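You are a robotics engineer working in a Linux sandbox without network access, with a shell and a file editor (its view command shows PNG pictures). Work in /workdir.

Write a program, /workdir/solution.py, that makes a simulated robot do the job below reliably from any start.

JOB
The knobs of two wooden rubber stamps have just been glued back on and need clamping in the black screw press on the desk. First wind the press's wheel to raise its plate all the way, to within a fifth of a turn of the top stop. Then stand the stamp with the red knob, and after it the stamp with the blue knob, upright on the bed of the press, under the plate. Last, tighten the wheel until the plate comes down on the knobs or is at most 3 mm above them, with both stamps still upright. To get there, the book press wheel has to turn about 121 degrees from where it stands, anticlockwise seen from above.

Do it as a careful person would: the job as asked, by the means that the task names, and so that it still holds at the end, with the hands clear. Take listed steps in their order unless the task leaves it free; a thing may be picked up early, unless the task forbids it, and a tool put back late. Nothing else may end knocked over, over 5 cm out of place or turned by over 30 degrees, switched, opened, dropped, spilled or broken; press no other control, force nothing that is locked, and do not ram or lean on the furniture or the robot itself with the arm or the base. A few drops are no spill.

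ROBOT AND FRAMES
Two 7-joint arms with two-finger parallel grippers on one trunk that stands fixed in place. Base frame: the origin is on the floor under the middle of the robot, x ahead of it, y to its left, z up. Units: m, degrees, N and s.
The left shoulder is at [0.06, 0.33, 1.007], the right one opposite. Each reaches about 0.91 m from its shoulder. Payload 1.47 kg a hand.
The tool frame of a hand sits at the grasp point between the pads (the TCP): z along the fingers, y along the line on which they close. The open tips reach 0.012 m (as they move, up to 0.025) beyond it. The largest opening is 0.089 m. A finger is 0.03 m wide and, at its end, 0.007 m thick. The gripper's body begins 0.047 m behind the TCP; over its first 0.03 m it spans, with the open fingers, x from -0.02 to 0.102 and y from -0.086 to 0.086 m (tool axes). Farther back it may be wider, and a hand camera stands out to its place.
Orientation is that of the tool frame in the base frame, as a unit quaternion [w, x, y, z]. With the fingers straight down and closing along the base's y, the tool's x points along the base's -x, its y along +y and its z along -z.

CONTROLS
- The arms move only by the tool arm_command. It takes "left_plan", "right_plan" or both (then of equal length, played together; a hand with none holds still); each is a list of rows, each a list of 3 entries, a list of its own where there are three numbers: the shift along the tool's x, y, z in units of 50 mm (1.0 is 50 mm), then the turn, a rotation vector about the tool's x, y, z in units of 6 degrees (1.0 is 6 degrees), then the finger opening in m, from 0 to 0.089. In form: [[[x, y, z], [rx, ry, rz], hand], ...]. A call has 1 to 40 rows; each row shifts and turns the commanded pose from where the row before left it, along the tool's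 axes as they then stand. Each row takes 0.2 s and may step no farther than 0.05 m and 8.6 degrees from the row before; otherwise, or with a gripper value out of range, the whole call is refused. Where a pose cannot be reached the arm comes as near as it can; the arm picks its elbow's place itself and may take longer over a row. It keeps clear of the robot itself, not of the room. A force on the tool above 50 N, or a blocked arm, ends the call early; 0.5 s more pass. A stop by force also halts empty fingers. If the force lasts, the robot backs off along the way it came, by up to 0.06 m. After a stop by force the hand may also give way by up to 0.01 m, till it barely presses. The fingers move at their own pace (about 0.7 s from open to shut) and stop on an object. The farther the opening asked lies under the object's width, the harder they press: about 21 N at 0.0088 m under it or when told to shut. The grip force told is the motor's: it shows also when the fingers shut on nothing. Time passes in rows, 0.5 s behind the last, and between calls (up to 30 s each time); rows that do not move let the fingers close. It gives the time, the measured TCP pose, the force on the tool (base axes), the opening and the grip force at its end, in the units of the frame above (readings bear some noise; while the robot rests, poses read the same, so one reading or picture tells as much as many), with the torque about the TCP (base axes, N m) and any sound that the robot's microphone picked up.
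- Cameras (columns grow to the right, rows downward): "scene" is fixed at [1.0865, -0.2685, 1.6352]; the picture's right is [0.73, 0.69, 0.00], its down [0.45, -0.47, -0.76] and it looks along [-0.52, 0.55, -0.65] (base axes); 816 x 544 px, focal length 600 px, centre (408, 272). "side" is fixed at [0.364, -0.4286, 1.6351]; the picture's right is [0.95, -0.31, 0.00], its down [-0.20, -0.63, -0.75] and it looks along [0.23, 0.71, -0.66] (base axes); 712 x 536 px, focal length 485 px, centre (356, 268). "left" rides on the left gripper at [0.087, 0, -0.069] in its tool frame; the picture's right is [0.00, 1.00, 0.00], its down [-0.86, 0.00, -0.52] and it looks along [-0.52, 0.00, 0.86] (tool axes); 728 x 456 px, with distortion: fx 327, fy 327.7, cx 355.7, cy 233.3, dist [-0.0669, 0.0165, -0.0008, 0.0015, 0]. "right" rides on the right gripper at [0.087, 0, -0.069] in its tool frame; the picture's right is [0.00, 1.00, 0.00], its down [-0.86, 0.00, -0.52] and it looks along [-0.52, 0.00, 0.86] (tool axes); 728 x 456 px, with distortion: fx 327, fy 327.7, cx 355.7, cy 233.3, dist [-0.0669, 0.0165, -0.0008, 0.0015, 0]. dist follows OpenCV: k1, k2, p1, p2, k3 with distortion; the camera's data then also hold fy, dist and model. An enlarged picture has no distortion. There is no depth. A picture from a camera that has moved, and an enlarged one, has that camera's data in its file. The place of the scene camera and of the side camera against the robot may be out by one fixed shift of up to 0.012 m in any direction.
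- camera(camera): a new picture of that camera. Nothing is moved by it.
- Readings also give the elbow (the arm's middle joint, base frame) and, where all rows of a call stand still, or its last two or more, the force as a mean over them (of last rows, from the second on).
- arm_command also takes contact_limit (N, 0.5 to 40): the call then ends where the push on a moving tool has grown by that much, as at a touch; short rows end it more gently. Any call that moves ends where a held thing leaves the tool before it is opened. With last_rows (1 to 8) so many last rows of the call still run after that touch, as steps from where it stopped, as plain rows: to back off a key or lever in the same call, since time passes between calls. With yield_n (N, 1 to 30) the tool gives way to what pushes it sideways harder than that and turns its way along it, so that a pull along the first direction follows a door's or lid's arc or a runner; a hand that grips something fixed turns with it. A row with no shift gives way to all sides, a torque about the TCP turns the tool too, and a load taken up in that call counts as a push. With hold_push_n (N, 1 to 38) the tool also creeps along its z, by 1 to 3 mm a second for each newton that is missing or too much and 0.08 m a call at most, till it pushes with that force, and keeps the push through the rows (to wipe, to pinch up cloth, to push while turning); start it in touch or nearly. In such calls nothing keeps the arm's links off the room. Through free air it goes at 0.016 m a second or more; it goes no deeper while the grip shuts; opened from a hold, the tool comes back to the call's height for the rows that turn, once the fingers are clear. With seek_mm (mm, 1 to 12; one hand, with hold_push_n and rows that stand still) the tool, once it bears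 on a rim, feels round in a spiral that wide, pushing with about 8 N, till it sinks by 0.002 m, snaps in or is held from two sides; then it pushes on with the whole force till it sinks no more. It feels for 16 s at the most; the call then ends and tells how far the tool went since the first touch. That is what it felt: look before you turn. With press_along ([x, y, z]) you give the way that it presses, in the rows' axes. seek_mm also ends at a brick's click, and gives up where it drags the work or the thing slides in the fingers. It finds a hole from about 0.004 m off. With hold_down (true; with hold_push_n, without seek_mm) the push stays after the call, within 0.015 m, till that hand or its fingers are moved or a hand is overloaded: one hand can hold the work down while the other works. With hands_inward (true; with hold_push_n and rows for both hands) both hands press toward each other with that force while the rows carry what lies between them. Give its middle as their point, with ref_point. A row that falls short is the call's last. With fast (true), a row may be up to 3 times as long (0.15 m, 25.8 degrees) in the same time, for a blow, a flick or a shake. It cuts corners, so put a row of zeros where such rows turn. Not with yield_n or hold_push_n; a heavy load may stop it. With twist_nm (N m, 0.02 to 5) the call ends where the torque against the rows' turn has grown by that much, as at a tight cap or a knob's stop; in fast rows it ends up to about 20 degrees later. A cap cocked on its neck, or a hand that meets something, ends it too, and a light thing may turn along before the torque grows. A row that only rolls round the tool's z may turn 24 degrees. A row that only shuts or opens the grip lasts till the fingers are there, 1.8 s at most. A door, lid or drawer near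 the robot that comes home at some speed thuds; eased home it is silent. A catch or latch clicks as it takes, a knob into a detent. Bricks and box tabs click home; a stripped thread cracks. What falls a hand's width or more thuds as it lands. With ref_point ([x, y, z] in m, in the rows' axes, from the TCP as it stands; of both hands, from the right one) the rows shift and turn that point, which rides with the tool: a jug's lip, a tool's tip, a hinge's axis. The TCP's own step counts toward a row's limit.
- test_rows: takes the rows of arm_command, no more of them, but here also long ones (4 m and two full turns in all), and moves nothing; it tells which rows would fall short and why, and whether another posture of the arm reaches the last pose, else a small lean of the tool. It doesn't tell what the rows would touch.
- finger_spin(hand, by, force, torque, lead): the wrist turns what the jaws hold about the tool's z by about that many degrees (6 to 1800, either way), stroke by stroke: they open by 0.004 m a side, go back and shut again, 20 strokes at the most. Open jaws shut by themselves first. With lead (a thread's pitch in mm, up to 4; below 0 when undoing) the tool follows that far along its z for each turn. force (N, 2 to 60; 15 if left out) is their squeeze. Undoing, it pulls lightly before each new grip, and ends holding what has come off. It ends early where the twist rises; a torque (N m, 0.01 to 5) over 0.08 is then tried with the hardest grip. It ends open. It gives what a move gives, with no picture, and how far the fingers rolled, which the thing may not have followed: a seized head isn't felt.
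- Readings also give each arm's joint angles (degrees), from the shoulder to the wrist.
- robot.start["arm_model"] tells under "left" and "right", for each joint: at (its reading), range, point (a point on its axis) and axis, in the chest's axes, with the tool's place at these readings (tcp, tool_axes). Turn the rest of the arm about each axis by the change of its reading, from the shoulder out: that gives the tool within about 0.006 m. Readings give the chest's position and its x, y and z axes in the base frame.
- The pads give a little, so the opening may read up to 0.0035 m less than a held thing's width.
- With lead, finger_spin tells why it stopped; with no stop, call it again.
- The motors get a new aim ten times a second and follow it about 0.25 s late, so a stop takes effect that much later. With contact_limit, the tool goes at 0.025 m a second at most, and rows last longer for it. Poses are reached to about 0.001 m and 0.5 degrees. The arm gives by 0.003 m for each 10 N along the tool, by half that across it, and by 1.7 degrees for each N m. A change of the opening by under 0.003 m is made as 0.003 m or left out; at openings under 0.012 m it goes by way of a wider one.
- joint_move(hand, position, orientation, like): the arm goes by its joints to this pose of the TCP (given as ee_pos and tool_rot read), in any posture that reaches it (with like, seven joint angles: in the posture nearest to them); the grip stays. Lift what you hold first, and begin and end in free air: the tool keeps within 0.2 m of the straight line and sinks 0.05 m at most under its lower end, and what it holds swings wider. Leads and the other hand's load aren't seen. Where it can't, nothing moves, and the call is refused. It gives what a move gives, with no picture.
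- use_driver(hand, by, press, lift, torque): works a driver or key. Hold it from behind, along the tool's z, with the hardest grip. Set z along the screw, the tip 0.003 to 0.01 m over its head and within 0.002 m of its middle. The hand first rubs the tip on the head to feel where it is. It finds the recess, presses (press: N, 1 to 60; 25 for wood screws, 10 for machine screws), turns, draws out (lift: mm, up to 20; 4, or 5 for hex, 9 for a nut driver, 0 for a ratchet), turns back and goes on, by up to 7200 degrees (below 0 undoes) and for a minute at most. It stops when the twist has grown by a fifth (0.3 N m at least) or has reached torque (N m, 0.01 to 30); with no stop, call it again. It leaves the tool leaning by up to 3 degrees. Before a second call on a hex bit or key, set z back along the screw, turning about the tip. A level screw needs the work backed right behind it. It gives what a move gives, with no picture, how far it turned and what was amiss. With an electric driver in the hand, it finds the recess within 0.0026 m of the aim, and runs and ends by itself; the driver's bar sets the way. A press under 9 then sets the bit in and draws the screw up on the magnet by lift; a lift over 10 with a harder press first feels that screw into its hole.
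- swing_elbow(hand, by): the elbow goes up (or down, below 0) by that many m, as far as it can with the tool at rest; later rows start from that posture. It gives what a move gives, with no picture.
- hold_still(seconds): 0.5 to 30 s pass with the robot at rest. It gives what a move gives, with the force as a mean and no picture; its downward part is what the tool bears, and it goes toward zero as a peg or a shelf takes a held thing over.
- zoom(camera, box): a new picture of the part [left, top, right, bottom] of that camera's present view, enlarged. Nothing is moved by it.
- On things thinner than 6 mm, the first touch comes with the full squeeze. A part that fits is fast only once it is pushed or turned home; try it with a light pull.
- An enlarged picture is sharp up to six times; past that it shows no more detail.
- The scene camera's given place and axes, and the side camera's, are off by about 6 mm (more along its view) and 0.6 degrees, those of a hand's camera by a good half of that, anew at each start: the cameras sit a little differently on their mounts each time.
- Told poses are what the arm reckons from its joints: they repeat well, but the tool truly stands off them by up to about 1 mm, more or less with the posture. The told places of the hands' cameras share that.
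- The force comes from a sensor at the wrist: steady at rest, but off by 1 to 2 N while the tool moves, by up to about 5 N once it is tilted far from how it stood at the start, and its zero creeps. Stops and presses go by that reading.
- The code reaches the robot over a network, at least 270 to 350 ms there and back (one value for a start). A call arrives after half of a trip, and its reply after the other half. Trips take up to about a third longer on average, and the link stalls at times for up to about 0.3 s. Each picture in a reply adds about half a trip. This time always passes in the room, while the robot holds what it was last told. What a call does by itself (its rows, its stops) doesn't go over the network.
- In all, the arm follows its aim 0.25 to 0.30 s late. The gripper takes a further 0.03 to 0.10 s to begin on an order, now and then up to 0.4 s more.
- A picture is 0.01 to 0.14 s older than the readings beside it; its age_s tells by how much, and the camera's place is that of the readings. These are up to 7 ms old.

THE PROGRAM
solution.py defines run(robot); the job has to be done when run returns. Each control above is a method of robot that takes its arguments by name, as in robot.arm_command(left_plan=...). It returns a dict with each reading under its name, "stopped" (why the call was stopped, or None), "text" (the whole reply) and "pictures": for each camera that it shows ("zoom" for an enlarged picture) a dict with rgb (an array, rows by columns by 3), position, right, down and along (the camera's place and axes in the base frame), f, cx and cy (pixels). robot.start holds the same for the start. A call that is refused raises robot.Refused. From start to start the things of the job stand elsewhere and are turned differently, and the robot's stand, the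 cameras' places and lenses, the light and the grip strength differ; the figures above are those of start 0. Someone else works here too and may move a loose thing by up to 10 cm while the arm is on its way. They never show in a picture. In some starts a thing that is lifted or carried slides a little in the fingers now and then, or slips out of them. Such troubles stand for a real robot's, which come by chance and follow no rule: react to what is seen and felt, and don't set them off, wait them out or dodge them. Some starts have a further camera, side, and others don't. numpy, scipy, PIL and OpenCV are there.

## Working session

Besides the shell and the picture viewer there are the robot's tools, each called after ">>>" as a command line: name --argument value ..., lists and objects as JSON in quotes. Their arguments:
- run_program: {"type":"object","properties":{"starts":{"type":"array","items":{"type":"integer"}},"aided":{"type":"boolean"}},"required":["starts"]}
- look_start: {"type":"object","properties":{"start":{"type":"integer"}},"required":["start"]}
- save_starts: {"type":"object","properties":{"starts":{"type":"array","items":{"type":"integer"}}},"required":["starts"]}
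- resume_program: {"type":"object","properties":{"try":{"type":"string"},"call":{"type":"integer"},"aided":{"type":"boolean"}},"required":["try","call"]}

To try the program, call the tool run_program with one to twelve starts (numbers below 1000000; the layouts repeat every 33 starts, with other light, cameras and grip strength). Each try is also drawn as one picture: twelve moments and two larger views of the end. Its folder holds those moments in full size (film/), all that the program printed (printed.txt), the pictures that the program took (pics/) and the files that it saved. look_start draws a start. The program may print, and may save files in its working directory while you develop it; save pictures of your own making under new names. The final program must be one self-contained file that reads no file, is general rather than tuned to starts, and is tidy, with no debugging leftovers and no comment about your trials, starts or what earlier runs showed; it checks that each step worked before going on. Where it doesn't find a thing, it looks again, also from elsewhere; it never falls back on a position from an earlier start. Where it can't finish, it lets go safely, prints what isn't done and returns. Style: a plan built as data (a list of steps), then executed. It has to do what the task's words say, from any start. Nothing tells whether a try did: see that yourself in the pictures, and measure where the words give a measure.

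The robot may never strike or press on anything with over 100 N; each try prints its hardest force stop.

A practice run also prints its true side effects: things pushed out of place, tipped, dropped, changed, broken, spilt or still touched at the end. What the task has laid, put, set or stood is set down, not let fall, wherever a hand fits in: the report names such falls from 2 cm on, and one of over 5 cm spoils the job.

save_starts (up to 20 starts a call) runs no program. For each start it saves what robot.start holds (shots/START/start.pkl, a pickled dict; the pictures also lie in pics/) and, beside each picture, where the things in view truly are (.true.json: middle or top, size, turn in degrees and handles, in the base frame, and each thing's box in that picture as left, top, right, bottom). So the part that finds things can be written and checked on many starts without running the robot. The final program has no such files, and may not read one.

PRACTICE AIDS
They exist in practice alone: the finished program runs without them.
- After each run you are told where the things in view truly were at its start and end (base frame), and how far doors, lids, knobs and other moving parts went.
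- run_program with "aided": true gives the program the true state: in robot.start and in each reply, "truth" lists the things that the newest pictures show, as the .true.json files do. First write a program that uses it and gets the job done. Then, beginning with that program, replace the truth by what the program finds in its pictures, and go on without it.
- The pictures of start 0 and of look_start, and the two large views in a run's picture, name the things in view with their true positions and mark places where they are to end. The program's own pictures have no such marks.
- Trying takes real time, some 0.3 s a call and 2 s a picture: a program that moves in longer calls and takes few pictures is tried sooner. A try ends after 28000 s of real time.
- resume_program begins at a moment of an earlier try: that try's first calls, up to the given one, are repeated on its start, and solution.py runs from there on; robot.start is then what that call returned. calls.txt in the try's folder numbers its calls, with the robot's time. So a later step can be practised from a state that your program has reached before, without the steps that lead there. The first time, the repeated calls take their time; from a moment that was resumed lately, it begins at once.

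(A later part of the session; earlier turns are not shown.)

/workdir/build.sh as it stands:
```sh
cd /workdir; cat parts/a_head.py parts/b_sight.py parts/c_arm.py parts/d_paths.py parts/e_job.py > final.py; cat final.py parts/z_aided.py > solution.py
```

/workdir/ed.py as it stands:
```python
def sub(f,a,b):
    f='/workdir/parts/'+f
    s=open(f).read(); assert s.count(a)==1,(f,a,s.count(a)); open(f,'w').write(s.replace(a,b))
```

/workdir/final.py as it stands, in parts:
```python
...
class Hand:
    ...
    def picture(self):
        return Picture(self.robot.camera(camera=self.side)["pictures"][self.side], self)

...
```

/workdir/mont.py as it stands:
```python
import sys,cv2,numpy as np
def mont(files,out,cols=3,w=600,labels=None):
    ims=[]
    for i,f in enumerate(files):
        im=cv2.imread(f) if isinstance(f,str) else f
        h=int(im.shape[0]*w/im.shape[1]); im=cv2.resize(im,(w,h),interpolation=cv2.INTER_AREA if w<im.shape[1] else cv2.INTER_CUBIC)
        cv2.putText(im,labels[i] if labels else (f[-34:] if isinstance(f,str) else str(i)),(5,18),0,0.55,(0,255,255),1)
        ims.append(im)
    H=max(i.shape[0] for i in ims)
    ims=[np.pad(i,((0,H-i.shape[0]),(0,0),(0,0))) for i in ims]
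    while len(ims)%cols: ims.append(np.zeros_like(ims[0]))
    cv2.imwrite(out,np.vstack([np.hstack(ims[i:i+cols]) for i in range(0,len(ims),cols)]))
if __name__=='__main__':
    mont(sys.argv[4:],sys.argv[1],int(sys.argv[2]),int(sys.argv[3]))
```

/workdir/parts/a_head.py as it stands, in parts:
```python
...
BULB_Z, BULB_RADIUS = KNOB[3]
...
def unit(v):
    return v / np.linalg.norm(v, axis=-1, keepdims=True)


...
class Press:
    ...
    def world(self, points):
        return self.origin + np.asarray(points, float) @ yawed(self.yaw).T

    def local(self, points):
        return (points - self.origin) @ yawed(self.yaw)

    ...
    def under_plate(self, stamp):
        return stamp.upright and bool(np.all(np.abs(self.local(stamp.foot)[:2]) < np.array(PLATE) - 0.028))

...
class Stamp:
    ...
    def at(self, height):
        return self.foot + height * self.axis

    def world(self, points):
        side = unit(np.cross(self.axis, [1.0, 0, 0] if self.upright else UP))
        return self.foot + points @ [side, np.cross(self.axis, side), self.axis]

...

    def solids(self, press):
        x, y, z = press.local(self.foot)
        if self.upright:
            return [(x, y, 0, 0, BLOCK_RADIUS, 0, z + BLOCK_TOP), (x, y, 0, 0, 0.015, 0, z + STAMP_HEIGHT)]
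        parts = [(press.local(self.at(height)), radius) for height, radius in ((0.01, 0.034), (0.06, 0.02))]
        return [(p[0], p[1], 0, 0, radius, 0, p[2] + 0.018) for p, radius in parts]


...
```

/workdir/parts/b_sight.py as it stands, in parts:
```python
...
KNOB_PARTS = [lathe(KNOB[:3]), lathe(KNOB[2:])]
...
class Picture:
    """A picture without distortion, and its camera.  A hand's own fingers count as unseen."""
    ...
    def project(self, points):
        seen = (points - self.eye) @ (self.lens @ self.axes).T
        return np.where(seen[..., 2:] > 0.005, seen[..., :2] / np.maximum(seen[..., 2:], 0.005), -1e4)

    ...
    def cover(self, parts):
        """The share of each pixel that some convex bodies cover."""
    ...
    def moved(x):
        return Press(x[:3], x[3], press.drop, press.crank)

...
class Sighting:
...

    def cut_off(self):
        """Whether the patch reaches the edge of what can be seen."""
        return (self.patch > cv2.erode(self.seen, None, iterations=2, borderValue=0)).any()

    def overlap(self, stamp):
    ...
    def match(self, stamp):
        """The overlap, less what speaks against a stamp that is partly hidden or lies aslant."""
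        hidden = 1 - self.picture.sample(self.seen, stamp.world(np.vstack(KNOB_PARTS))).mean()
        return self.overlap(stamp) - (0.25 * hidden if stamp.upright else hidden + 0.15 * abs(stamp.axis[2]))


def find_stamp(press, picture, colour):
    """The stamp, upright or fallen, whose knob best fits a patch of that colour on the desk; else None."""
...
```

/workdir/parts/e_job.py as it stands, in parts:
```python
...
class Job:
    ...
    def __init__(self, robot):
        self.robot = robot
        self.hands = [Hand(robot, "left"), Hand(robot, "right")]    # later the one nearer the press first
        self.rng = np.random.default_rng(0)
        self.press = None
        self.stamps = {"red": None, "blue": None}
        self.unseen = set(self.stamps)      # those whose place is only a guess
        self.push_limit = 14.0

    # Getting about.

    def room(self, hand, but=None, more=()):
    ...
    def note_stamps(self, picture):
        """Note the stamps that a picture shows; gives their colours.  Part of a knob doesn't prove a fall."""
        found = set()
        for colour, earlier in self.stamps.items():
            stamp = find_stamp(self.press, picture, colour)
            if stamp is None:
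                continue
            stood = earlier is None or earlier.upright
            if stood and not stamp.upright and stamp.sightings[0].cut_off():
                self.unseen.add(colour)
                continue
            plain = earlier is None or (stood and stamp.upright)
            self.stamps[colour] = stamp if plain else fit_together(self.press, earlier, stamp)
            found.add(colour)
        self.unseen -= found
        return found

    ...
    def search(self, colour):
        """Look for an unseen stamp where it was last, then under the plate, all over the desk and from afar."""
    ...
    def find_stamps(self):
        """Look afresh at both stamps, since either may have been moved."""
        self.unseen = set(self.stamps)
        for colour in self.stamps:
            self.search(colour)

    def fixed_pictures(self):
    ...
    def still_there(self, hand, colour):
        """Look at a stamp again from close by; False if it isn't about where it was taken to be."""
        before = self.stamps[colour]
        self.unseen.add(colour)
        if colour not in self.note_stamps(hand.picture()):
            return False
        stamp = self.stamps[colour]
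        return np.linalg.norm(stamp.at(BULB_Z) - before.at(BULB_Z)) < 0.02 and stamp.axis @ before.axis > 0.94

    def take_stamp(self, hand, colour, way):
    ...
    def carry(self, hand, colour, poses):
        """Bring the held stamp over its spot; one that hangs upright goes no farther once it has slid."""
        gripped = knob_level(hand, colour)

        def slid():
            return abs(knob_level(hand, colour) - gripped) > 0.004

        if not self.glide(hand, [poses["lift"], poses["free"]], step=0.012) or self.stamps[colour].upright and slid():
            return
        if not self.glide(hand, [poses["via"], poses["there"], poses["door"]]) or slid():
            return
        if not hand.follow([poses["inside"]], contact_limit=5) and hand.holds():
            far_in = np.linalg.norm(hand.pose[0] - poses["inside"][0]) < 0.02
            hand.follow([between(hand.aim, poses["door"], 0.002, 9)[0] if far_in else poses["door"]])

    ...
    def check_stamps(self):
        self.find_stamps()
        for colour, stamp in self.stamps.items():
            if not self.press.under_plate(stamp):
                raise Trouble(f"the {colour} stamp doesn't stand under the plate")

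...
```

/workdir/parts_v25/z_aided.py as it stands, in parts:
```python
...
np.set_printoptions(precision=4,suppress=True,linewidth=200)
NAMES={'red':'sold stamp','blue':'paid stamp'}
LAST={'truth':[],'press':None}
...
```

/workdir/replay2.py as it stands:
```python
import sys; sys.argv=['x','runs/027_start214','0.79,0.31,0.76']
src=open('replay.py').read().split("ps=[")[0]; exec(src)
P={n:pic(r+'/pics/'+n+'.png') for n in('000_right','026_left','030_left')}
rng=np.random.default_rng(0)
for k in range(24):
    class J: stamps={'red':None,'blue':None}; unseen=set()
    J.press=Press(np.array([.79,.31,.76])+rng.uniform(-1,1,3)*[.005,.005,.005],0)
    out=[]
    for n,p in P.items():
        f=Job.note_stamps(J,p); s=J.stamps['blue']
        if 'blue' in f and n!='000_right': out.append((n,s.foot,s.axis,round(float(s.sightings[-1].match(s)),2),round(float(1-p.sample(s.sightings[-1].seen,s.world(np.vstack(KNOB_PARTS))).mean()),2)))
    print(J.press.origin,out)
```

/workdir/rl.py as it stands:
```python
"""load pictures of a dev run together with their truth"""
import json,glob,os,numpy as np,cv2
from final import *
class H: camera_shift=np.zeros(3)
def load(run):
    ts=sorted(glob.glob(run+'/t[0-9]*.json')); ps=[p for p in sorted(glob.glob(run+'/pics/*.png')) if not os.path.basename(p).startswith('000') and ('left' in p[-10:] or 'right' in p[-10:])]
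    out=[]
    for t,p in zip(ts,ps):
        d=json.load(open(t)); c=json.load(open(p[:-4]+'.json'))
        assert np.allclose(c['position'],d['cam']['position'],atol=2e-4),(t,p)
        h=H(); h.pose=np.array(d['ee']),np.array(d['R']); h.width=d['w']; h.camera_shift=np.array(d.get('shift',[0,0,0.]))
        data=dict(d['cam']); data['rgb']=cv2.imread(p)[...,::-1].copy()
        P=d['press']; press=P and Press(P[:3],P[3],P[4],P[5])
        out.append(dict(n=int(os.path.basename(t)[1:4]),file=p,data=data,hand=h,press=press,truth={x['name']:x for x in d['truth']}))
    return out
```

```bash
cd /workdir && cat > cuttest.py <<'EOF'
import sys
from rl import *
NM={'red':'sold stamp','blue':'paid stamp'}
for a in sys.argv[1:]:
    try: E=[e for e in load(a) if e['press'] and e['hand'].width>.04]
    except Exception as x: print(a,'skip',repr(x)[:60]); continue
    out=[]
    for e in E:
        P=Picture(e['data'],e['hand'])
        for c in NM:
            t=e['truth'].get(NM[c])
            st=find_stamp(e['press'],P,c)
            if st is None: continue
            cut=st.sightings[0].cut_off()
            tl=t['tilt'] if t else -1
            err=1000*np.linalg.norm(st.at(.04)-t['centre']) if t else -1
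            if not st.upright or tl>15 or err>14: out.append('%s%d:%s%s t%d e%d'%(c[0],e['n'],'U' if st.upright else 'F','*' if cut else '',tl,err))
    print(a,' | '.join(out),flush=True)
EOF
(OMP_NUM_THREADS=1 timeout 560 python3 cuttest.py runs/024_* runs/023_* runs/025_* > cut1.txt 2>&1 &) ; OMP_NUM_THREADS=1 timeout 560 python3 cuttest.py runs/022_* runs/021_* > cut2.txt 2>&1; sleep 10; cat cut1.txt cut2.txt
```

```text
runs/024_start1 b84:F t91 e11 | b97:F t91 e4 | b99:F t91 e6 | b109:F t91 e6 | b115:F t91 e3 | b117:F t91 e5 | r155:U t0 e39 | b184:F t91 e7 | b200:F t91 e3 | b202:F t91 e1 | b212:F* t91 e3 | b223:F t91 e3 | b225:F t91 e2 | b261:F* t65 e39 | b273:F t65 e4 | b284:F t65 e10 | b286:F t65 e3
runs/024_start20 b96:F t108 e0 | b108:F t108 e7 | b124:F t108 e8 | b133:F t108 e6 | b135:F t108 e12 | b146:F* t108 e8 | b160:F t108 e1 | r162:U t0 e282 | b162:F t108 e2 | b211:F t108 e8 | b221:F t108 e5 | b223:F* t108 e19 | b224:F* t108 e17 | b242:F t108 e11 | b243:F t108 e12 | b251:F t108 e9 | b252:F t108 e9 | b260:F t108 e12 | b274:F t108 e8 | b282:F t108 e11 | b284:F* t108 e17 | b285:F* t108 e19 | b298:F t108 e4 | r301:U t0 e31 | b301:F t108 e1 | r302:U t0 e25 | b302:F t108 e1 | b310:F t108 e8 | b313:F* t108 e19 | b318:F t108 e10 | b320:F* t108 e18 | r329:U* t0 e15 | b329:F* t108 e5 | r334:U t0 e24 | b334:F t108 e1 | r335:U t0 e27 | b335:F t108 e0 | b343:F t108 e10 | b345:F* t108 e17 | b346:F* t108 e20 | r353:U* t0 e18 | b353:F* t108 e13 | b373:F t108 e7 | b392:F t108 e6 | b407:F t108 e8 | b419:F t108 e7 | b433:F t108 e7 | b446:F t108 e6 | b459:F t108 e5 | b473:F t108 e7
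runs/024_start30 b80:F t61 e2 | b86:F t61 e1 | b88:F t61 e2 | b90:F* t61 e0 | b99:F* t61 e11 | b103:F t61 e8 | b108:F t61 e8 | b112:F t61 e7 | b117:F t61 e8 | b119:F* t61 e7 | b129:F t91 e1 | b134:F t91 e1 | b136:F* t91 e1 | b137:F* t91 e1 | b143:F t91 e1 | b145:F t91 e1 | b177:F t91 e1 | b183:F t91 e1 | b185:F t91 e1 | b196:F t91 e1 | b205:F t91 e1 | b207:F t91 e1 | b222:F t91 e2 | b224:F t91 e1 | b234:F t91 e1 | b236:F t91 e1 | b238:F t91 e1 | b246:F t91 e1 | b248:F t91 e4 | b259:F t91 e50 | b267:F t91 e2 | b270:F t91 e1 | b272:F t91 e1 | b311:F* t91 e1 | b316:F t91 e1 | b318:F t91 e1 | b352:F t91 e2 | b360:F t91 e1 | b362:F t91 e1 | b372:F* t91 e2 | b382:F t91 e1 | b384:F t91 e1
runs/024_start6 b97:F t91 e1 | b105:F t91 e2 | b117:F t91 e2 | b122:F t91 e2 | b133:F t91 e3 | b137:F t91 e2 | b147:F t91 e3 | b153:F t91 e2 | b155:F* t91 e35 | b164:F* t91 e37 | b174:F t91 e1 | b181:F t91 e1 | b183:F t91 e1 | b239:F t91 e2 | b246:F t91 e2 | b248:F* t91 e30 | b268:F t91 e2 | b277:F t91 e1 | b290:F t91 e2 | b296:F t91 e1 | b312:F t91 e1 | b322:F t91 e1 | b324:F t91 e1 | r362:F* t0 e107 | b362:F t91 e1 | b371:F* t91 e1 | b373:F t91 e1 | b383:F* t91 e1 | b389:F t91 e1 | b391:F t91 e1
runs/023_start23 
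runs/023_start28 
runs/023_start29 
runs/022_start13 
runs/022_start14 
runs/022_start15 r21:U t0 e19 | b21:U t0 e16 | r37:U t0 e16 | b37:U* t0 e15 | r96:F t91 e7 | r100:F t91 e5 | r103:F t91 e5 | r105:F t91 e6
runs/022_start16 r31:U* t0 e15
runs/022_start17 
runs/022_start19 
runs/022_start21 
runs/022_start22 
runs/022_start24 
runs/022_start25 r13:U* t0 e31
runs/022_start26 b14:U* t0 e15
runs/022_start27 
runs/021_start11 r53:F t91 e4 | r58:F t91 e2 | r60:F t91 e2 | b103:U* t108 e22 | b107:F t108 e3 | b125:F t108 e3 | b137:F t108 e4 | b148:F t108 e4 | b160:F t108 e4 | b172:F t108 e3 | b183:F t108 e4 | b195:F t108 e4 | b208:F t108 e4
runs/021_start20 r52:F t91 e3 | r56:F t91 e2 | r61:F t91 e1 | r63:F t91 e1 | b110:F t91 e2 | b113:F t91 e1 | b115:F t91 e1 | b116:F t91 e1 | b121:F t91 e1 | b123:F t91 e1 | r179:F t91 e1 | r181:F t91 e0 | r190:F t91 e0 | r192:F t91 e0 | b247:F t91 e1 | b252:F t91 e1 | b254:F t91 e1
```

```bash
cd /workdir && cat t4.py; python3 t4.py 024_start20:162:red 024_start1:155:red 024_start20:301:red 024_start30:259:blue 022_start25:13:red 022_start15:21:red 2>&1 | tail -12
```

```text
import final
from rl import *
from mont import mont
fits=[]
_f=final.stamp_fits
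def f(press,pic,pixel,match):
    r=_f(press,pic,pixel,match); fits.extend(r); return r
final.stamp_fits=f
ims=[]; labs=[]
import sys
for a in sys.argv[1:]:
    run,n,c=a.split(':'); e=[e for e in load('runs/'+run) if e['n']==int(n)][0]; fits.clear()
    P=Picture(e['data'],e['hand']); find_stamp(e['press'],P,c); t=e['truth']['sold stamp' if c=='red' else 'paid stamp']
    u,v=P.project(np.array(t['centre'])).astype(int); R=70; u=np.clip(u,R,728-R); v=np.clip(v,R,456-R)
    rgb=np.clip(np.exp(P.logs)-8,0,255).astype(np.uint8)[...,::-1]; cr=lambda im:cv2.resize(im[v-R:v+R,u-R:u+R],None,fx=3,fy=3,interpolation=cv2.INTER_NEAREST)
    im=cr(rgb).copy(); a_,b_=P.painted(c); m=cr(np.dstack([a_*255,b_*255,P.seen*80]).astype(np.uint8)).copy()
    for s,fit in fits:
        k=cr(P.cover([s.world(p) for p in KNOB_PARTS])); cs,_=cv2.findContours(k,0,1)
        for x in (m,): cv2.drawContours(x,cs,-1,(0,200,0) if s.upright else (0,0,255),1)
    ims+=[im,m]; labs+=[a[4:],' '.join('%.2f'%x[1] for x in fits)]
mont(ims,'view/a.png',4,350,labels=labs)
```

```bash
cd /workdir && cat > t5.py <<'EOF'
import sys
from rl import *
ims=[]
for a in sys.argv[1:]:
    run,n,c=a.split(':'); e=[e for e in load('runs/'+run) if e['n']==int(n)][0]
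    P=Picture(e['data'],e['hand']); s=find_stamp(e['press'],P,c); t=e['truth']['sold stamp' if c=='red' else 'paid stamp']
    im=np.ascontiguousarray(np.clip(np.exp(P.logs)-8,0,255).astype(np.uint8)[...,::-1])
    cs,_=cv2.findContours(P.cover([s.world(p) for p in KNOB_PARTS]),0,1); cv2.drawContours(im,cs,-1,(0,255,0),1)
    cv2.circle(im,tuple(int(v) for v in P.project(np.array(t['centre']))),4,(255,255,0),1)
    print(a,e['press'].local(s.foot).round(3),s.axis.round(2),e['press'].local(np.array(t['centre'])).round(3),round(s.sightings[0].match(s),2),s.sightings[0].area,np.linalg.norm(P.eye-s.foot).round(2))
    cv2.putText(im,a,(5,20),0,.6,(255,255,255),2); ims.append(im)
cv2.imwrite('view/a.png',np.vstack([np.hstack(ims[i:i+2]) for i in range(0,len(ims),2)]))
EOF
python3 t5.py 024_start20:162:red 024_start1:155:red 024_start20:301:red 024_start30:259:blue 022_start25:13:red 022_start15:21:red
```

```text
024_start20:162:red [-0.183 -0.532  0.   ] [0. 0. 1.] [-0.199 -0.25   0.039] 0.42 1135 0.6
024_start1:155:red [-0.253 -0.418  0.   ] [0. 0. 1.] [-0.251 -0.379  0.041] 0.92 353 0.66
024_start20:301:red [-0.198 -0.281  0.   ] [0. 0. 1.] [-0.199 -0.25   0.039] 0.89 441 0.61
024_start30:259:blue [-0.206 -0.152 -0.012] [-0.54 -0.73  0.42] [-0.191 -0.236  0.015] 0.81 3841 0.19
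022_start25:13:red [-0.182 -0.383  0.   ] [0. 0. 1.] [-0.163 -0.408  0.039] 0.45 297 0.59
022_start15:21:red [-0.204 -0.415  0.   ] [0. 0. 1.] [-0.198 -0.398  0.044] 0.89 493 0.69
```

View /workdir/view/a.png

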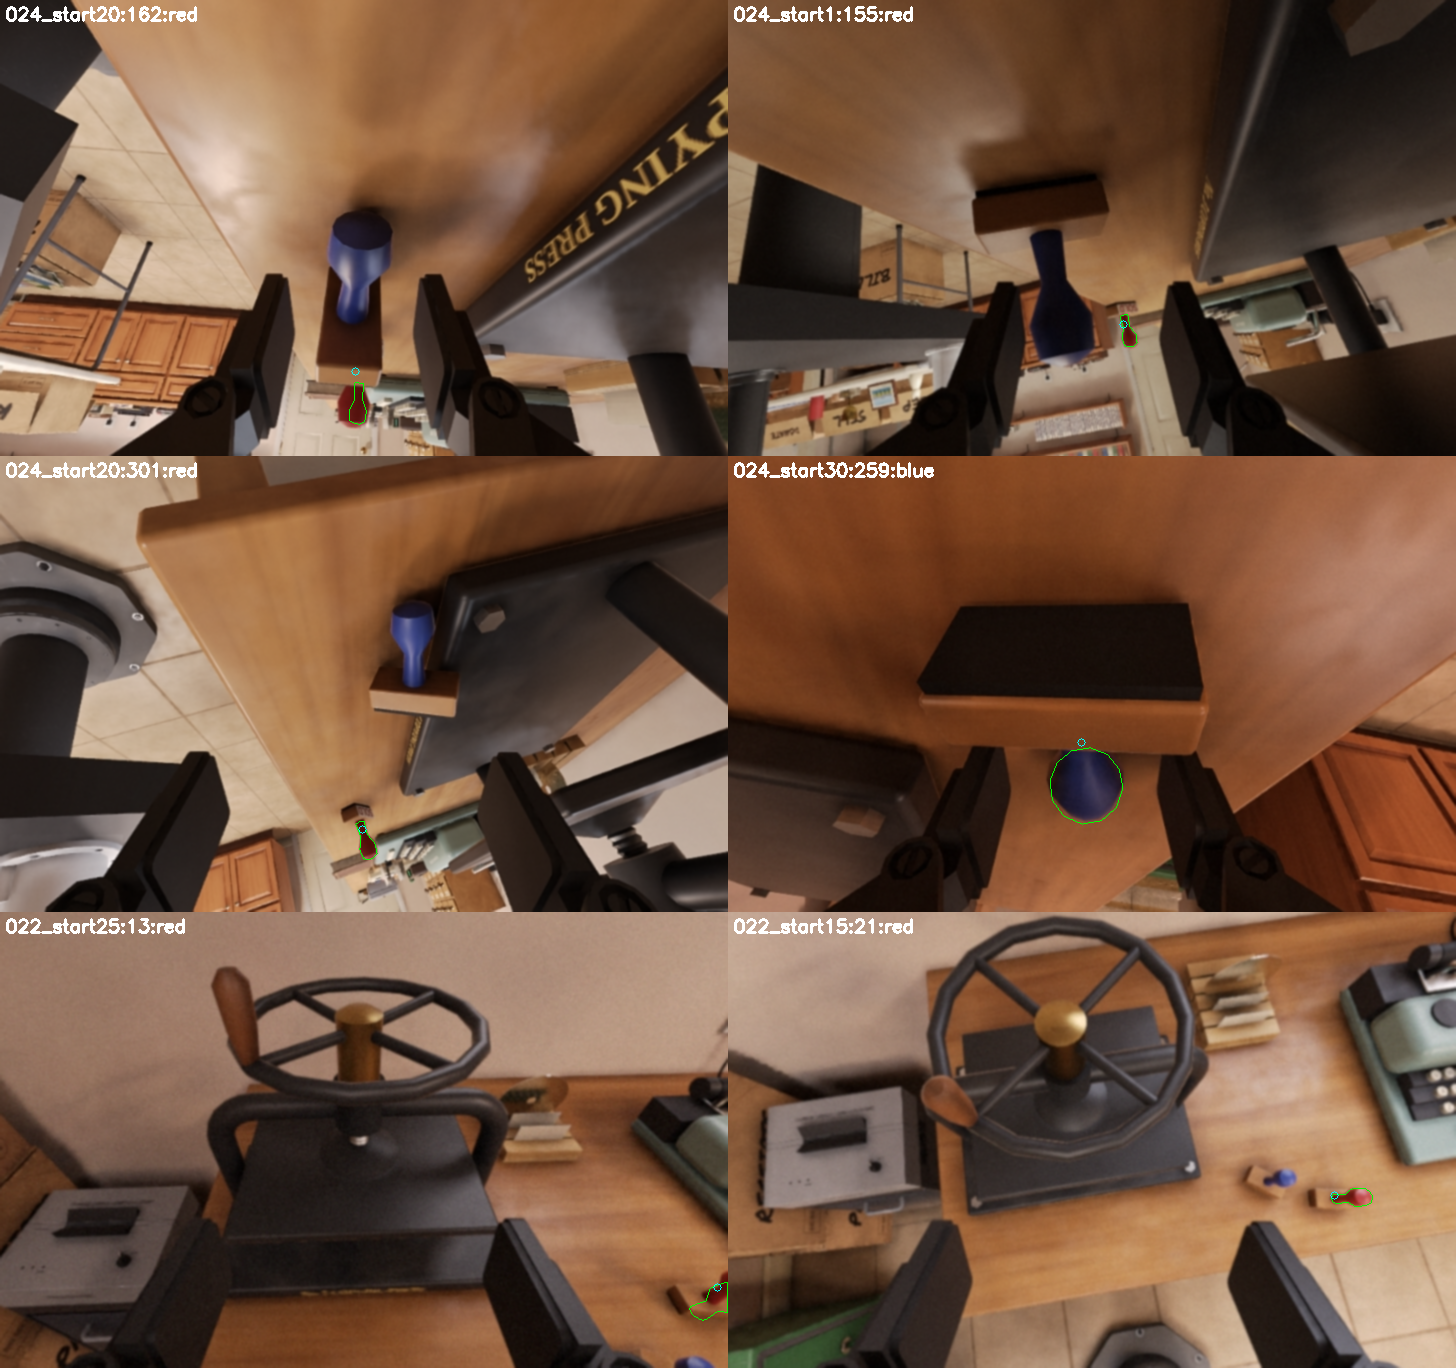

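```bash
cd /workdir && cat > e3.py <<'EOF'
from ed import sub
sub('b_sight.py','''    def cut_off(self):
        """Whether the patch reaches the edge of what can be seen."""
        return (self.patch > cv2.erode(self.seen, None, iterations=2, borderValue=0)).any()
''','''    def is_glimpse(self, stamp):
        """Whether the knob shows only in part, or at so flat an angle that its distance is in doubt."""
        cut_off = (self.patch > cv2.erode(self.seen, None, iterations=2, borderValue=0)).any()
        return cut_off or unit(self.picture.eye - stamp.foot)[2] < 0.35
''')
sub('a_head.py','''    def solids(self, press):
        x, y, z = press.local(self.foot)
''','''    def is_like(self, other):
        return np.linalg.norm(self.at(BULB_Z) - other.at(BULB_Z)) < 0.02 and self.axis @ other.axis > 0.94

    def solids(self, press):
        x, y, z = press.local(self.foot)
''')
sub('e_job.py','''        """Note the stamps that a picture shows; gives their colours.  Part of a knob doesn't prove a fall."""
''','''        """Note the stamps that a picture shows; gives their colours.

        A mere glimpse neither proves a fall nor moves a stamp that has been seen; it only casts doubt.
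        """
''')
sub('e_job.py','''            if stood and not stamp.upright and stamp.sightings[0].cut_off():
                self.unseen.add(colour)
                continue
''','''            if stamp.sightings[0].is_glimpse(stamp) and (colour not in self.unseen or (stood and not stamp.upright)):
                if earlier is not None and not stamp.is_like(earlier):
                    self.unseen.add(colour)
                continue
''')
sub('e_job.py','''        """Look afresh at both stamps, since either may have been moved."""
        self.unseen = set(self.stamps)
        for colour in self.stamps:
            self.search(colour)
''','''        """Look afresh at each stamp, since it may have been moved."""
        for colour in self.stamps:
            self.unseen.add(colour)
            self.search(colour)
''')
sub('e_job.py','''        if colour not in self.note_stamps(hand.picture()):
            return False
        stamp = self.stamps[colour]
        return np.linalg.norm(stamp.at(BULB_Z) - before.at(BULB_Z)) < 0.02 and stamp.axis @ before.axis > 0.94
''','''        return colour in self.note_stamps(hand.picture()) and self.stamps[colour].is_like(before)
''')
sub('e_job.py','''        self.find_stamps()
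        for colour, stamp in self.stamps.items():
            if not self.press.under_plate(stamp):
''','''        self.unseen = set(self.stamps)
        for colour in self.stamps:
            self.search(colour)
            if not self.press.under_plate(self.stamps[colour]):
''')
sub('e_job.py','''or self.stamps[colour].upright and slid():''','''or (self.stamps[colour].upright and slid()):''')
EOF
python3 e3.py && sh build.sh && python3 lint.py; OMP_NUM_THREADS=1 python3 replay2.py | sed -n 14,18p; sed -n '/def note_stamps/,/def overviews/p' final.py
```

```text
once: ['run']
search_press ['row']
[0.789 0.311 0.758] []
[0.791 0.308 0.759] []
[0.794 0.307 0.761] []
[0.786 0.313 0.763] []
[0.787 0.314 0.756] []
    def note_stamps(self, picture):
        """Note the stamps that a picture shows; gives their colours.

        A mere glimpse neither proves a fall nor moves a stamp that has been seen; it only casts doubt.
        """
        found = set()
        for colour, earlier in self.stamps.items():
            stamp = find_stamp(self.press, picture, colour)
            if stamp is None:
                continue
            stood = earlier is None or earlier.upright
            if stamp.sightings[0].is_glimpse(stamp) and (colour not in self.unseen or (stood and not stamp.upright)):
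                if earlier is not None and not stamp.is_like(earlier):
                    self.unseen.add(colour)
                continue
            plain = earlier is None or (stood and stamp.upright)
            self.stamps[colour] = stamp if plain else fit_together(self.press, earlier, stamp)
            found.add(colour)
        self.unseen -= found
        return found

    def shows(self, colour, view):
        picture = self.view(*view)
        return picture is not None and colour in self.note_stamps(picture)

    def look_closely(self, colour):
        """Look steeply down on a stamp, where nothing roofs it; only so is a fallen one sure to be told."""
        for _ in range(3):
            middle = self.stamps[colour].at(0.04)
            if self.press.roofs(middle) or not self.shows(colour, (self.press.local(middle), 0.22, 75)):
                break
            if np.linalg.norm(self.stamps[colour].at(0.04) - middle) < 0.04:
                break

    def search(self, colour):
        """Look for an unseen stamp where it was last, then under the plate, all over the desk and from afar."""
        if colour in self.unseen and self.stamps[colour] is not None:
            self.look_closely(colour)
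        for view in SEARCH_VIEWS:
            if colour in self.unseen and self.shows(colour, view):
                self.look_closely(colour)
        if colour in self.unseen:
            self.park_both()
            if not any(colour in self.note_stamps(picture) for picture in self.fixed_pictures()):
                raise Hopeless(f"the {colour} stamp is not to be seen")

    def find_stamps(self):
        """Look afresh at each stamp, since it may have been moved."""
        for colour in self.stamps:
            self.unseen.add(colour)
            self.search(colour)

    def fixed_pictures(self):
        return [Picture(self.robot.camera(camera=name)["pictures"][name])
                for name in FIXED_CAMERAS if name in self.robot.start["pictures"]]

    def overviews(self):
```

>>> run_program --starts '[214,224,225,226,227,228,229,230,231,232,251,254]' --aided true

```text
start 214: the program crashed; ended at 221 s after 128 calls; force stops 0; side effects: stamp sold tipped; picture: runs/031_start214/film.png
truly, at the start (base frame, m): book press wheel middle [0.786, 0.315, 1.046], turned to 140.5 degrees (shut 0.0, open 1425.0); sold stamp middle [0.625, -0.075, 0.8], turned 35.0 degrees; paid stamp middle [0.548, 0.122, 0.8], turned 20.0 degrees
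truly, at the end (base frame, m): book press wheel middle [0.79, 0.304, 1.046], turned to 0.2 degrees (shut 0.0, open 1425.0); sold stamp middle [0.581, 0.433, 0.775], turned -2.0 degrees; book press bed top [0.79, 0.31, 0.786], turned -90.0 degrees; paid stamp middle [0.548, 0.122, 0.8], turned 20.0 degrees; book press platen middle [0.79, 0.31, 0.893], slid to 0.0 (shut 0.0, open 0.099)
truly, parts that move: book press wheel turns from 0 (shut) to 1425 (open) degrees: 140.5 at the start, -0 to 140.7 on the way, 0.2 at the end; book press platen slides from 0 (shut) to 99 (open) mm: 9.8 at the start, 0 to 9.8 on the way, 0 at the end; top low filing cabinet drawer slides from 0 (shut) to 465 (open) mm: 0 at the start, 0 to 0 on the way, 0 at the end; typewriter q key slides from 0 (shut) to 5 (open) mm: -0 at the start, -0 to -0 on the way, -0 at the end; typewriter a key slides from 0 (shut) to 5 (open) mm: -0 at the start, -0 to -0 on the way, -0 at the end; typewriter z key slides from 0 (shut) to 5 (open) mm: -0 at the start, -0 to -0 on the way, -0 at the end; typewriter w key slides from 0 (shut) to 5 (open) mm: -0 at the start, -0 to -0 on the way, -0 at the end; typewriter s key slides from 0 (shut) to 5 (open) mm: -0 at the start, -0 to -0 on the way, -0 at the end

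Traceback (most recent call last):
  File "solution.py", line 1462, in run
    with contextlib.redirect_stdout(out): _run(Spy(robot))
                                          ~~~~^^^^^^^^^^^^
  File "solution.py", line 1386, in run
    step(job, *arguments)
    ~~~~^^^^^^^^^^^^^^^^^
  File "solution.py", line 1345, in stand_stamp
    poses = self.take_stamp(hand, colour, way)
  File "solution.py", line 1294, in take_stamp
    path = carrying_path(self.press, self.stamps[colour], way)
  File "solution.py", line 908, in carrying_path
    near = 0.03 * unit(way["slant"][:, :1] * UP - taken[..., 2])
                       ~~~^^^^^^^^^
KeyError: 'slant'

start 224: the program ran to its end; ended at 432 s after 250 calls; force stops 0; side effects: none; picture: runs/031_start224/film.png
truly, at the start (base frame, m): book press wheel middle [0.786, 0.315, 1.046], turned to 140.5 degrees (shut 0.0, open 1425.0); sold stamp middle [0.533, -0.107, 0.8], turned -59.0 degrees; paid stamp middle [0.626, -0.086, 0.8], turned 81.0 degrees
truly, at the end (base frame, m): book press wheel middle [0.796, 0.307, 1.046], turned to 293.4 degrees (shut 0.0, open 1425.0); sold stamp middle [0.716, 0.331, 0.825], turned 6.0 degrees; book press bed top [0.79, 0.31, 0.786], turned -90.0 degrees; paid stamp middle [0.709, 0.224, 0.825], turned 86.0 degrees
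truly, parts that move: book press wheel turns from 0 (shut) to 1425 (open) degrees: 140.5 at the start, 0.1 to 293.6 on the way, 293.4 at the end; book press platen slides from 0 (shut) to 99 (open) mm: 9.8 at the start, 0 to 20.4 on the way, 20.4 at the end; top low filing cabinet drawer slides from 0 (shut) to 465 (open) mm: 0 at the start, 0 to 0 on the way, 0 at the end; typewriter q key slides from 0 (shut) to 5 (open) mm: -0 at the start, -0 to -0 on the way, -0 at the end; typewriter z key slides from 0 (shut) to 5 (open) mm: -0 at the start, -0 to -0 on the way, -0 at the end; typewriter a key slides from 0 (shut) to 5 (open) mm: -0 at the start, -0 to -0 on the way, -0 at the end; typewriter x key slides from 0 (shut) to 5 (open) mm: -0 at the start, -0 to -0 on the way, -0 at the end; typewriter s key slides from 0 (shut) to 5 (open) mm: -0 at the start, -0 to -0 on the way, -0 at the end
Done: both stamps stand under the plate, which is down on their knobs.

start 225: the program ran to its end; ended at 394 s after 217 calls; force stops 0; side effects: none; picture: runs/031_start225/film.png
truly, at the start (base frame, m): book press wheel middle [0.786, 0.365, 1.046], turned to 140.5 degrees (shut 0.0, open 1425.0); sold stamp middle [0.635, 0.075, 0.8], turned -115.0 degrees; paid stamp middle [0.55, 0.265, 0.8], turned 12.0 degrees
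truly, at the end (base frame, m): book press wheel middle [0.796, 0.357, 1.046], turned to 293.4 degrees (shut 0.0, open 1425.0); sold stamp middle [0.71, 0.427, 0.825], turned -70.0 degrees; book press bed top [0.79, 0.36, 0.786], turned -90.0 degrees; paid stamp middle [0.71, 0.321, 0.825], turned 45.0 degrees
truly, parts that move: book press wheel turns from 0 (shut) to 1425 (open) degrees: 140.5 at the start, 0 to 293.6 on the way, 293.4 at the end; book press platen slides from 0 (shut) to 99 (open) mm: 9.8 at the start, 0 to 20.4 on the way, 20.4 at the end; top low filing cabinet drawer slides from 0 (shut) to 465 (open) mm: 0 at the start, 0 to 0 on the way, 0 at the end; typewriter q key slides from 0 (shut) to 5 (open) mm: -0 at the start, -0 to -0 on the way, -0 at the end; typewriter a key slides from 0 (shut) to 5 (open) mm: -0 at the start, -0 to -0 on the way, -0 at the end; typewriter z key slides from 0 (shut) to 5 (open) mm: -0 at the start, -0 to -0 on the way, -0 at the end; typewriter w key slides from 0 (shut) to 5 (open) mm: -0 at the start, -0 to -0 on the way, -0 at the end; typewriter s key slides from 0 (shut) to 5 (open) mm: -0 at the start, -0 to -0 on the way, -0 at the end
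Done: both stamps stand under the plate, which is down on their knobs.

start 226: the program ran to its end; ended at 402 s after 229 calls; force stops 0; side effects: none; picture: runs/031_start226/film.png
truly, at the start (base frame, m): book press wheel middle [0.786, 0.365, 1.046], turned to 140.5 degrees (shut 0.0, open 1425.0); sold stamp middle [0.539, -0.041, 0.8], turned 127.0 degrees; paid stamp middle [0.638, 0.068, 0.8], turned -67.0 degrees
truly, at the end (base frame, m): book press wheel middle [0.796, 0.358, 1.046], turned to 293.5 degrees (shut 0.0, open 1425.0); sold stamp middle [0.717, 0.423, 0.825], turned -152.0 degrees; book press bed top [0.79, 0.36, 0.786], turned -90.0 degrees; paid stamp middle [0.723, 0.325, 0.825], turned -27.0 degrees
truly, parts that move: book press wheel turns from 0 (shut) to 1425 (open) degrees: 140.5 at the start, -0 to 293.6 on the way, 293.5 at the end; book press platen slides from 0 (shut) to 99 (open) mm: 9.8 at the start, 0 to 20.4 on the way, 20.4 at the end; top low filing cabinet drawer slides from 0 (shut) to 465 (open) mm: 0 at the start, 0 to 0 on the way, 0 at the end; typewriter q key slides from 0 (shut) to 5 (open) mm: -0 at the start, -0 to -0 on the way, -0 at the end; typewriter a key slides from 0 (shut) to 5 (open) mm: -0 at the start, -0 to -0 on the way, -0 at the end; typewriter w key slides from 0 (shut) to 5 (open) mm: -0 at the start, -0 to -0 on the way, -0 at the end; typewriter z key slides from 0 (shut) to 5 (open) mm: -0 at the start, -0 to -0 on the way, -0 at the end; typewriter s key slides from 0 (shut) to 5 (open) mm: -0 at the start, -0 to -0 on the way, -0 at the end
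Done: both stamps stand under the plate, which is down on their knobs.

start 227: the program ran to its end; ended at 372 s after 211 calls; force stops 0; side effects: none; picture: runs/031_start227/film.png
truly, at the start (base frame, m): book press wheel middle [0.786, 0.265, 1.046], turned to 140.5 degrees (shut 0.0, open 1425.0); sold stamp middle [0.576, -0.236, 0.8], turned 109.0 degrees; paid stamp middle [0.577, -0.125, 0.8], turned 61.0 degrees
truly, at the end (base frame, m): book press wheel middle [0.796, 0.257, 1.046], turned to 293.5 degrees (shut 0.0, open 1425.0); sold stamp middle [0.708, 0.221, 0.825], turned 125.0 degrees; book press bed top [0.79, 0.26, 0.786], turned -90.0 degrees; paid stamp middle [0.706, 0.31, 0.825], turned 70.0 degrees
truly, parts that move: book press wheel turns from 0 (shut) to 1425 (open) degrees: 140.5 at the start, -0 to 293.6 on the way, 293.5 at the end; book press platen slides from 0 (shut) to 99 (open) mm: 9.8 at the start, 0 to 20.4 on the way, 20.4 at the end; top low filing cabinet drawer slides from 0 (shut) to 465 (open) mm: 0 at the start, 0 to 0 on the way, 0 at the end; typewriter q key slides from 0 (shut) to 5 (open) mm: -0 at the start, -0 to -0 on the way, -0 at the end; typewriter a key slides from 0 (shut) to 5 (open) mm: -0 at the start, -0 to -0 on the way, -0 at the end; typewriter w key slides from 0 (shut) to 5 (open) mm: -0 at the start, -0 to -0 on the way, -0 at the end; typewriter z key slides from 0 (shut) to 5 (open) mm: -0 at the start, -0 to -0 on the way, -0 at the end; typewriter s key slides from 0 (shut) to 5 (open) mm: -0 at the start, -0 to -0 on the way, -0 at the end
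Done: both stamps stand under the plate, which is down on their knobs.

start 228: the program ran to its end; ended at 410 s after 222 calls; force stops 0; side effects: none; picture: runs/031_start228/film.png
truly, at the start (base frame, m): book press wheel middle [0.814, -0.298, 1.046], turned to 140.5 degrees (shut 0.0, open 1425.0); sold stamp middle [0.403, -0.494, 0.8], turned 107.0 degrees; paid stamp middle [0.556, -0.273, 0.8], turned -60.0 degrees
truly, at the end (base frame, m): book press wheel middle [0.815, -0.31, 1.046], turned to 293.4 degrees (shut 0.0, open 1425.0); sold stamp middle [0.81, -0.204, 0.825], turned 124.0 degrees; paid stamp middle [0.744, -0.269, 0.825], turned -32.0 degrees
truly, parts that move: book press wheel turns from 0 (shut) to 1425 (open) degrees: 140.5 at the start, 0.1 to 293.8 on the way, 293.4 at the end; book press platen slides from 0 (shut) to 99 (open) mm: 9.8 at the start, 0 to 20.4 on the way, 20.4 at the end; top low filing cabinet drawer slides from 0 (shut) to 465 (open) mm: 0 at the start, 0 to 0 on the way, 0 at the end; typewriter q key slides from 0 (shut) to 5 (open) mm: -0 at the start, -0 to -0 on the way, -0 at the end; typewriter a key slides from 0 (shut) to 5 (open) mm: -0 at the start, -0 to -0 on the way, -0 at the end; typewriter z key slides from 0 (shut) to 5 (open) mm: -0 at the start, -0 to -0 on the way, -0 at the end; typewriter space bar slides from 0 (shut) to 5 (open) mm: -0 at the start, -0 to -0 on the way, -0 at the end; typewriter carriage slides from 0 (shut) to 80 (open) mm: 0 at the start, 0 to 0 on the way, 0 at the end
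Done: both stamps stand under the plate, which is down on their knobs.

start 229: the program ran to its end; ended at 422 s after 241 calls; force stops 0; side effects: none; picture: runs/031_start229/film.png
truly, at the start (base frame, m): book press wheel middle [0.786, 0.365, 1.046], turned to 140.5 degrees (shut 0.0, open 1425.0); sold stamp middle [0.548, 0.013, 0.8], turned 61.0 degrees; paid stamp middle [0.617, 0.098, 0.8], turned 120.0 degrees
truly, at the end (base frame, m): book press wheel middle [0.796, 0.357, 1.046], turned to 293.4 degrees (shut 0.0, open 1425.0); sold stamp middle [0.715, 0.404, 0.825], turned 128.0 degrees; book press bed top [0.79, 0.36, 0.786], turned -90.0 degrees; paid stamp middle [0.715, 0.319, 0.825], turned 137.0 degrees
truly, parts that move: book press wheel turns from 0 (shut) to 1425 (open) degrees: 140.5 at the start, 0 to 293.5 on the way, 293.4 at the end; book press platen slides from 0 (shut) to 99 (open) mm: 9.8 at the start, 0 to 20.4 on the way, 20.4 at the end; top low filing cabinet drawer slides from 0 (shut) to 465 (open) mm: 0 at the start, 0 to 0 on the way, 0 at the end; typewriter q key slides from 0 (shut) to 5 (open) mm: -0 at the start, -0 to -0 on the way, -0 at the end; typewriter a key slides from 0 (shut) to 5 (open) mm: -0 at the start, -0 to -0 on the way, -0 at the end; typewriter w key slides from 0 (shut) to 5 (open) mm: -0 at the start, -0 to -0 on the way, -0 at the end; typewriter z key slides from 0 (shut) to 5 (open) mm: -0 at the start, -0 to -0 on the way, -0 at the end; typewriter s key slides from 0 (shut) to 5 (open) mm: -0 at the start, -0 to -0 on the way, -0 at the end
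Done: both stamps stand under the plate, which is down on their knobs.

start 230: the program ran to its end; ended at 363 s after 200 calls; force stops 0; side effects: none; picture: runs/031_start230/film.png
truly, at the start (base frame, m): book press wheel middle [0.786, 0.315, 1.046], turned to 140.5 degrees (shut 0.0, open 1425.0); sold stamp middle [0.578, -0.182, 0.8], turned 137.0 degrees; paid stamp middle [0.528, -0.027, 0.8], turned -105.0 degrees
truly, at the end (base frame, m): book press wheel middle [0.796, 0.308, 1.046], turned to 293.4 degrees (shut 0.0, open 1425.0); sold stamp middle [0.712, 0.376, 0.825], turned 165.0 degrees; book press bed top [0.79, 0.31, 0.786], turned -90.0 degrees; paid stamp middle [0.713, 0.242, 0.825], turned -107.0 degrees
truly, parts that move: book press wheel turns from 0 (shut) to 1425 (open) degrees: 140.5 at the start, 0.1 to 293.8 on the way, 293.4 at the end; book press platen slides from 0 (shut) to 99 (open) mm: 9.8 at the start, 0 to 20.4 on the way, 20.4 at the end; top low filing cabinet drawer slides from 0 (shut) to 465 (open) mm: 0 at the start, 0 to 0 on the way, 0 at the end; typewriter q key slides from 0 (shut) to 5 (open) mm: -0 at the start, -0 to -0 on the way, -0 at the end; typewriter a key slides from 0 (shut) to 5 (open) mm: -0 at the start, -0 to -0 on the way, -0 at the end; typewriter w key slides from 0 (shut) to 5 (open) mm: -0 at the start, -0 to -0 on the way, -0 at the end; typewriter z key slides from 0 (shut) to 5 (open) mm: -0 at the start, -0 to -0 on the way, -0 at the end; typewriter s key slides from 0 (shut) to 5 (open) mm: -0 at the start, -0 to -0 on the way, -0 at the end
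Done: both stamps stand under the plate, which is down on their knobs.

start 231: the program ran to its end; ended at 403 s after 232 calls; force stops 0; side effects: none; picture: runs/031_start231/film.png
truly, at the start (base frame, m): book press wheel middle [0.786, 0.365, 1.046], turned to 140.5 degrees (shut 0.0, open 1425.0); sold stamp middle [0.59, -0.075, 0.8], turned 127.0 degrees; paid stamp middle [0.63, 0.17, 0.8], turned -64.0 degrees
truly, at the end (base frame, m): book press wheel middle [0.796, 0.358, 1.046], turned to 293.3 degrees (shut 0.0, open 1425.0); sold stamp middle [0.71, 0.414, 0.825], turned 155.0 degrees; book press bed top [0.79, 0.36, 0.786], turned -90.0 degrees; paid stamp middle [0.705, 0.308, 0.825], turned -46.0 degrees
truly, parts that move: book press wheel turns from 0 (shut) to 1425 (open) degrees: 140.5 at the start, 0 to 293.8 on the way, 293.3 at the end; book press platen slides from 0 (shut) to 99 (open) mm: 9.8 at the start, 0 to 20.4 on the way, 20.4 at the end; top low filing cabinet drawer slides from 0 (shut) to 465 (open) mm: 0 at the start, 0 to 0 on the way, 0 at the end; typewriter q key slides from 0 (shut) to 5 (open) mm: -0 at the start, -0 to -0 on the way, -0 at the end; typewriter a key slides from 0 (shut) to 5 (open) mm: -0 at the start, -0 to -0 on the way, -0 at the end; typewriter w key slides from 0 (shut) to 5 (open) mm: -0 at the start, -0 to -0 on the way, -0 at the end; typewriter z key slides from 0 (shut) to 5 (open) mm: -0 at the start, -0 to -0 on the way, -0 at the end; typewriter x key slides from 0 (shut) to 5 (open) mm: -0 at the start, -0 to -0 on the way, -0 at the end
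Done: both stamps stand under the plate, which is down on their knobs.

start 232: the program ran to its end; ended at 377 s after 208 calls; force stops 0; side effects: none; picture: runs/031_start232/film.png
truly, at the start (base frame, m): book press wheel middle [0.786, 0.215, 1.046], turned to 140.5 degrees (shut 0.0, open 1425.0); sold stamp middle [0.538, -0.171, 0.8], turned 121.0 degrees; paid stamp middle [0.639, 0.078, 0.8], turned -101.0 degrees
truly, at the end (base frame, m): book press wheel middle [0.796, 0.207, 1.046], turned to 293.3 degrees (shut 0.0, open 1425.0); sold stamp middle [0.713, 0.238, 0.825], turned 115.0 degrees; book press bed top [0.79, 0.21, 0.786], turned -90.0 degrees; paid stamp middle [0.712, 0.152, 0.825], turned -101.0 degrees
truly, parts that move: book press wheel turns from 0 (shut) to 1425 (open) degrees: 140.5 at the start, -0 to 293.9 on the way, 293.3 at the end; book press platen slides from 0 (shut) to 99 (open) mm: 9.8 at the start, 0 to 20.4 on the way, 20.4 at the end; top low filing cabinet drawer slides from 0 (shut) to 465 (open) mm: 0 at the start, 0 to 0 on the way, 0 at the end; typewriter q key slides from 0 (shut) to 5 (open) mm: -0 at the start, -0 to -0 on the way, -0 at the end; typewriter a key slides from 0 (shut) to 5 (open) mm: -0 at the start, -0 to -0 on the way, -0 at the end; typewriter z key slides from 0 (shut) to 5 (open) mm: -0 at the start, -0 to -0 on the way, -0 at the end; typewriter w key slides from 0 (shut) to 5 (open) mm: -0 at the start, -0 to -0 on the way, -0 at the end; typewriter s key slides from 0 (shut) to 5 (open) mm: -0 at the start, -0 to -0 on the way, -0 at the end
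Done: both stamps stand under the plate, which is down on their knobs.

start 251: the program ran to its end; ended at 449 s after 240 calls; force stops 0; side effects: none; picture: runs/031_start251/film.png
truly, at the start (base frame, m): book press wheel middle [0.368, 0.814, 1.046], turned to 140.5 degrees (shut 0.0, open 1425.0); sold stamp middle [0.409, 0.496, 0.8], turned 162.0 degrees; paid stamp middle [0.311, 0.543, 0.8], turned -158.0 degrees
truly, at the end (base frame, m): book press wheel middle [0.381, 0.816, 1.046], turned to 293.5 degrees (shut 0.0, open 1425.0); sold stamp middle [0.275, 0.81, 0.825], turned 133.0 degrees; book press bed top [0.375, 0.813, 0.786], turned -45.0 degrees; paid stamp middle [0.353, 0.712, 0.825], turned -102.0 degrees
truly, parts that move: book press wheel turns from 0 (shut) to 1425 (open) degrees: 140.5 at the start, -0 to 293.5 on the way, 293.5 at the end; book press platen slides from 0 (shut) to 99 (open) mm: 9.8 at the start, 0 to 20.4 on the way, 20.4 at the end; top low filing cabinet drawer slides from 0 (shut) to 465 (open) mm: 0 at the start, 0 to 0 on the way, 0 at the end; typewriter z key slides from 0 (shut) to 5 (open) mm: -0 at the start, -0 to -0 on the way, -0 at the end; typewriter a key slides from 0 (shut) to 5 (open) mm: -0 at the start, -0 to -0 on the way, -0 at the end; typewriter q key slides from 0 (shut) to 5 (open) mm: -0 at the start, -0 to -0 on the way, -0 at the end; typewriter x key slides from 0 (shut) to 5 (open) mm: -0 at the start, -0 to -0 on the way, -0 at the end; typewriter s key slides from 0 (shut) to 5 (open) mm: -0 at the start, -0 to -0 on the way, -0 at the end
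Done: both stamps stand under the plate, which is down on their knobs.

start 254: the program ran to its end; ended at 453 s after 260 calls; force stops 0; side effects: none; picture: runs/031_start254/film.png
truly, at the start (base frame, m): book press wheel middle [0.368, 0.814, 1.046], turned to 140.5 degrees (shut 0.0, open 1425.0); sold stamp middle [0.581, 0.341, 0.8], turned -150.0 degrees; paid stamp middle [0.472, 0.401, 0.8], turned -18.0 degrees
truly, at the end (base frame, m): book press wheel middle [0.381, 0.816, 1.046], turned to 293.4 degrees (shut 0.0, open 1425.0); sold stamp middle [0.275, 0.807, 0.825], turned -32.0 degrees; book press bed top [0.375, 0.813, 0.786], turned -45.0 degrees; paid stamp middle [0.353, 0.71, 0.825], turned 38.0 degrees
truly, parts that move: book press wheel turns from 0 (shut) to 1425 (open) degrees: 140.5 at the start, 0.1 to 293.8 on the way, 293.4 at the end; book press platen slides from 0 (shut) to 99 (open) mm: 9.8 at the start, 0 to 20.4 on the way, 20.4 at the end; top low filing cabinet drawer slides from 0 (shut) to 465 (open) mm: 0 at the start, 0 to 0 on the way, 0 at the end; typewriter q key slides from 0 (shut) to 5 (open) mm: -0 at the start, -0 to -0 on the way, -0 at the end; typewriter a key slides from 0 (shut) to 5 (open) mm: -0 at the start, -0 to -0 on the way, -0 at the end; typewriter w key slides from 0 (shut) to 5 (open) mm: -0 at the start, -0 to -0 on the way, -0 at the end; typewriter z key slides from 0 (shut) to 5 (open) mm: -0 at the start, -0 to -0 on the way, -0 at the end; typewriter s key slides from 0 (shut) to 5 (open) mm: -0 at the start, -0 to -0 on the way, -0 at the end
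Done: both stamps stand under the plate, which is down on their knobs.
```

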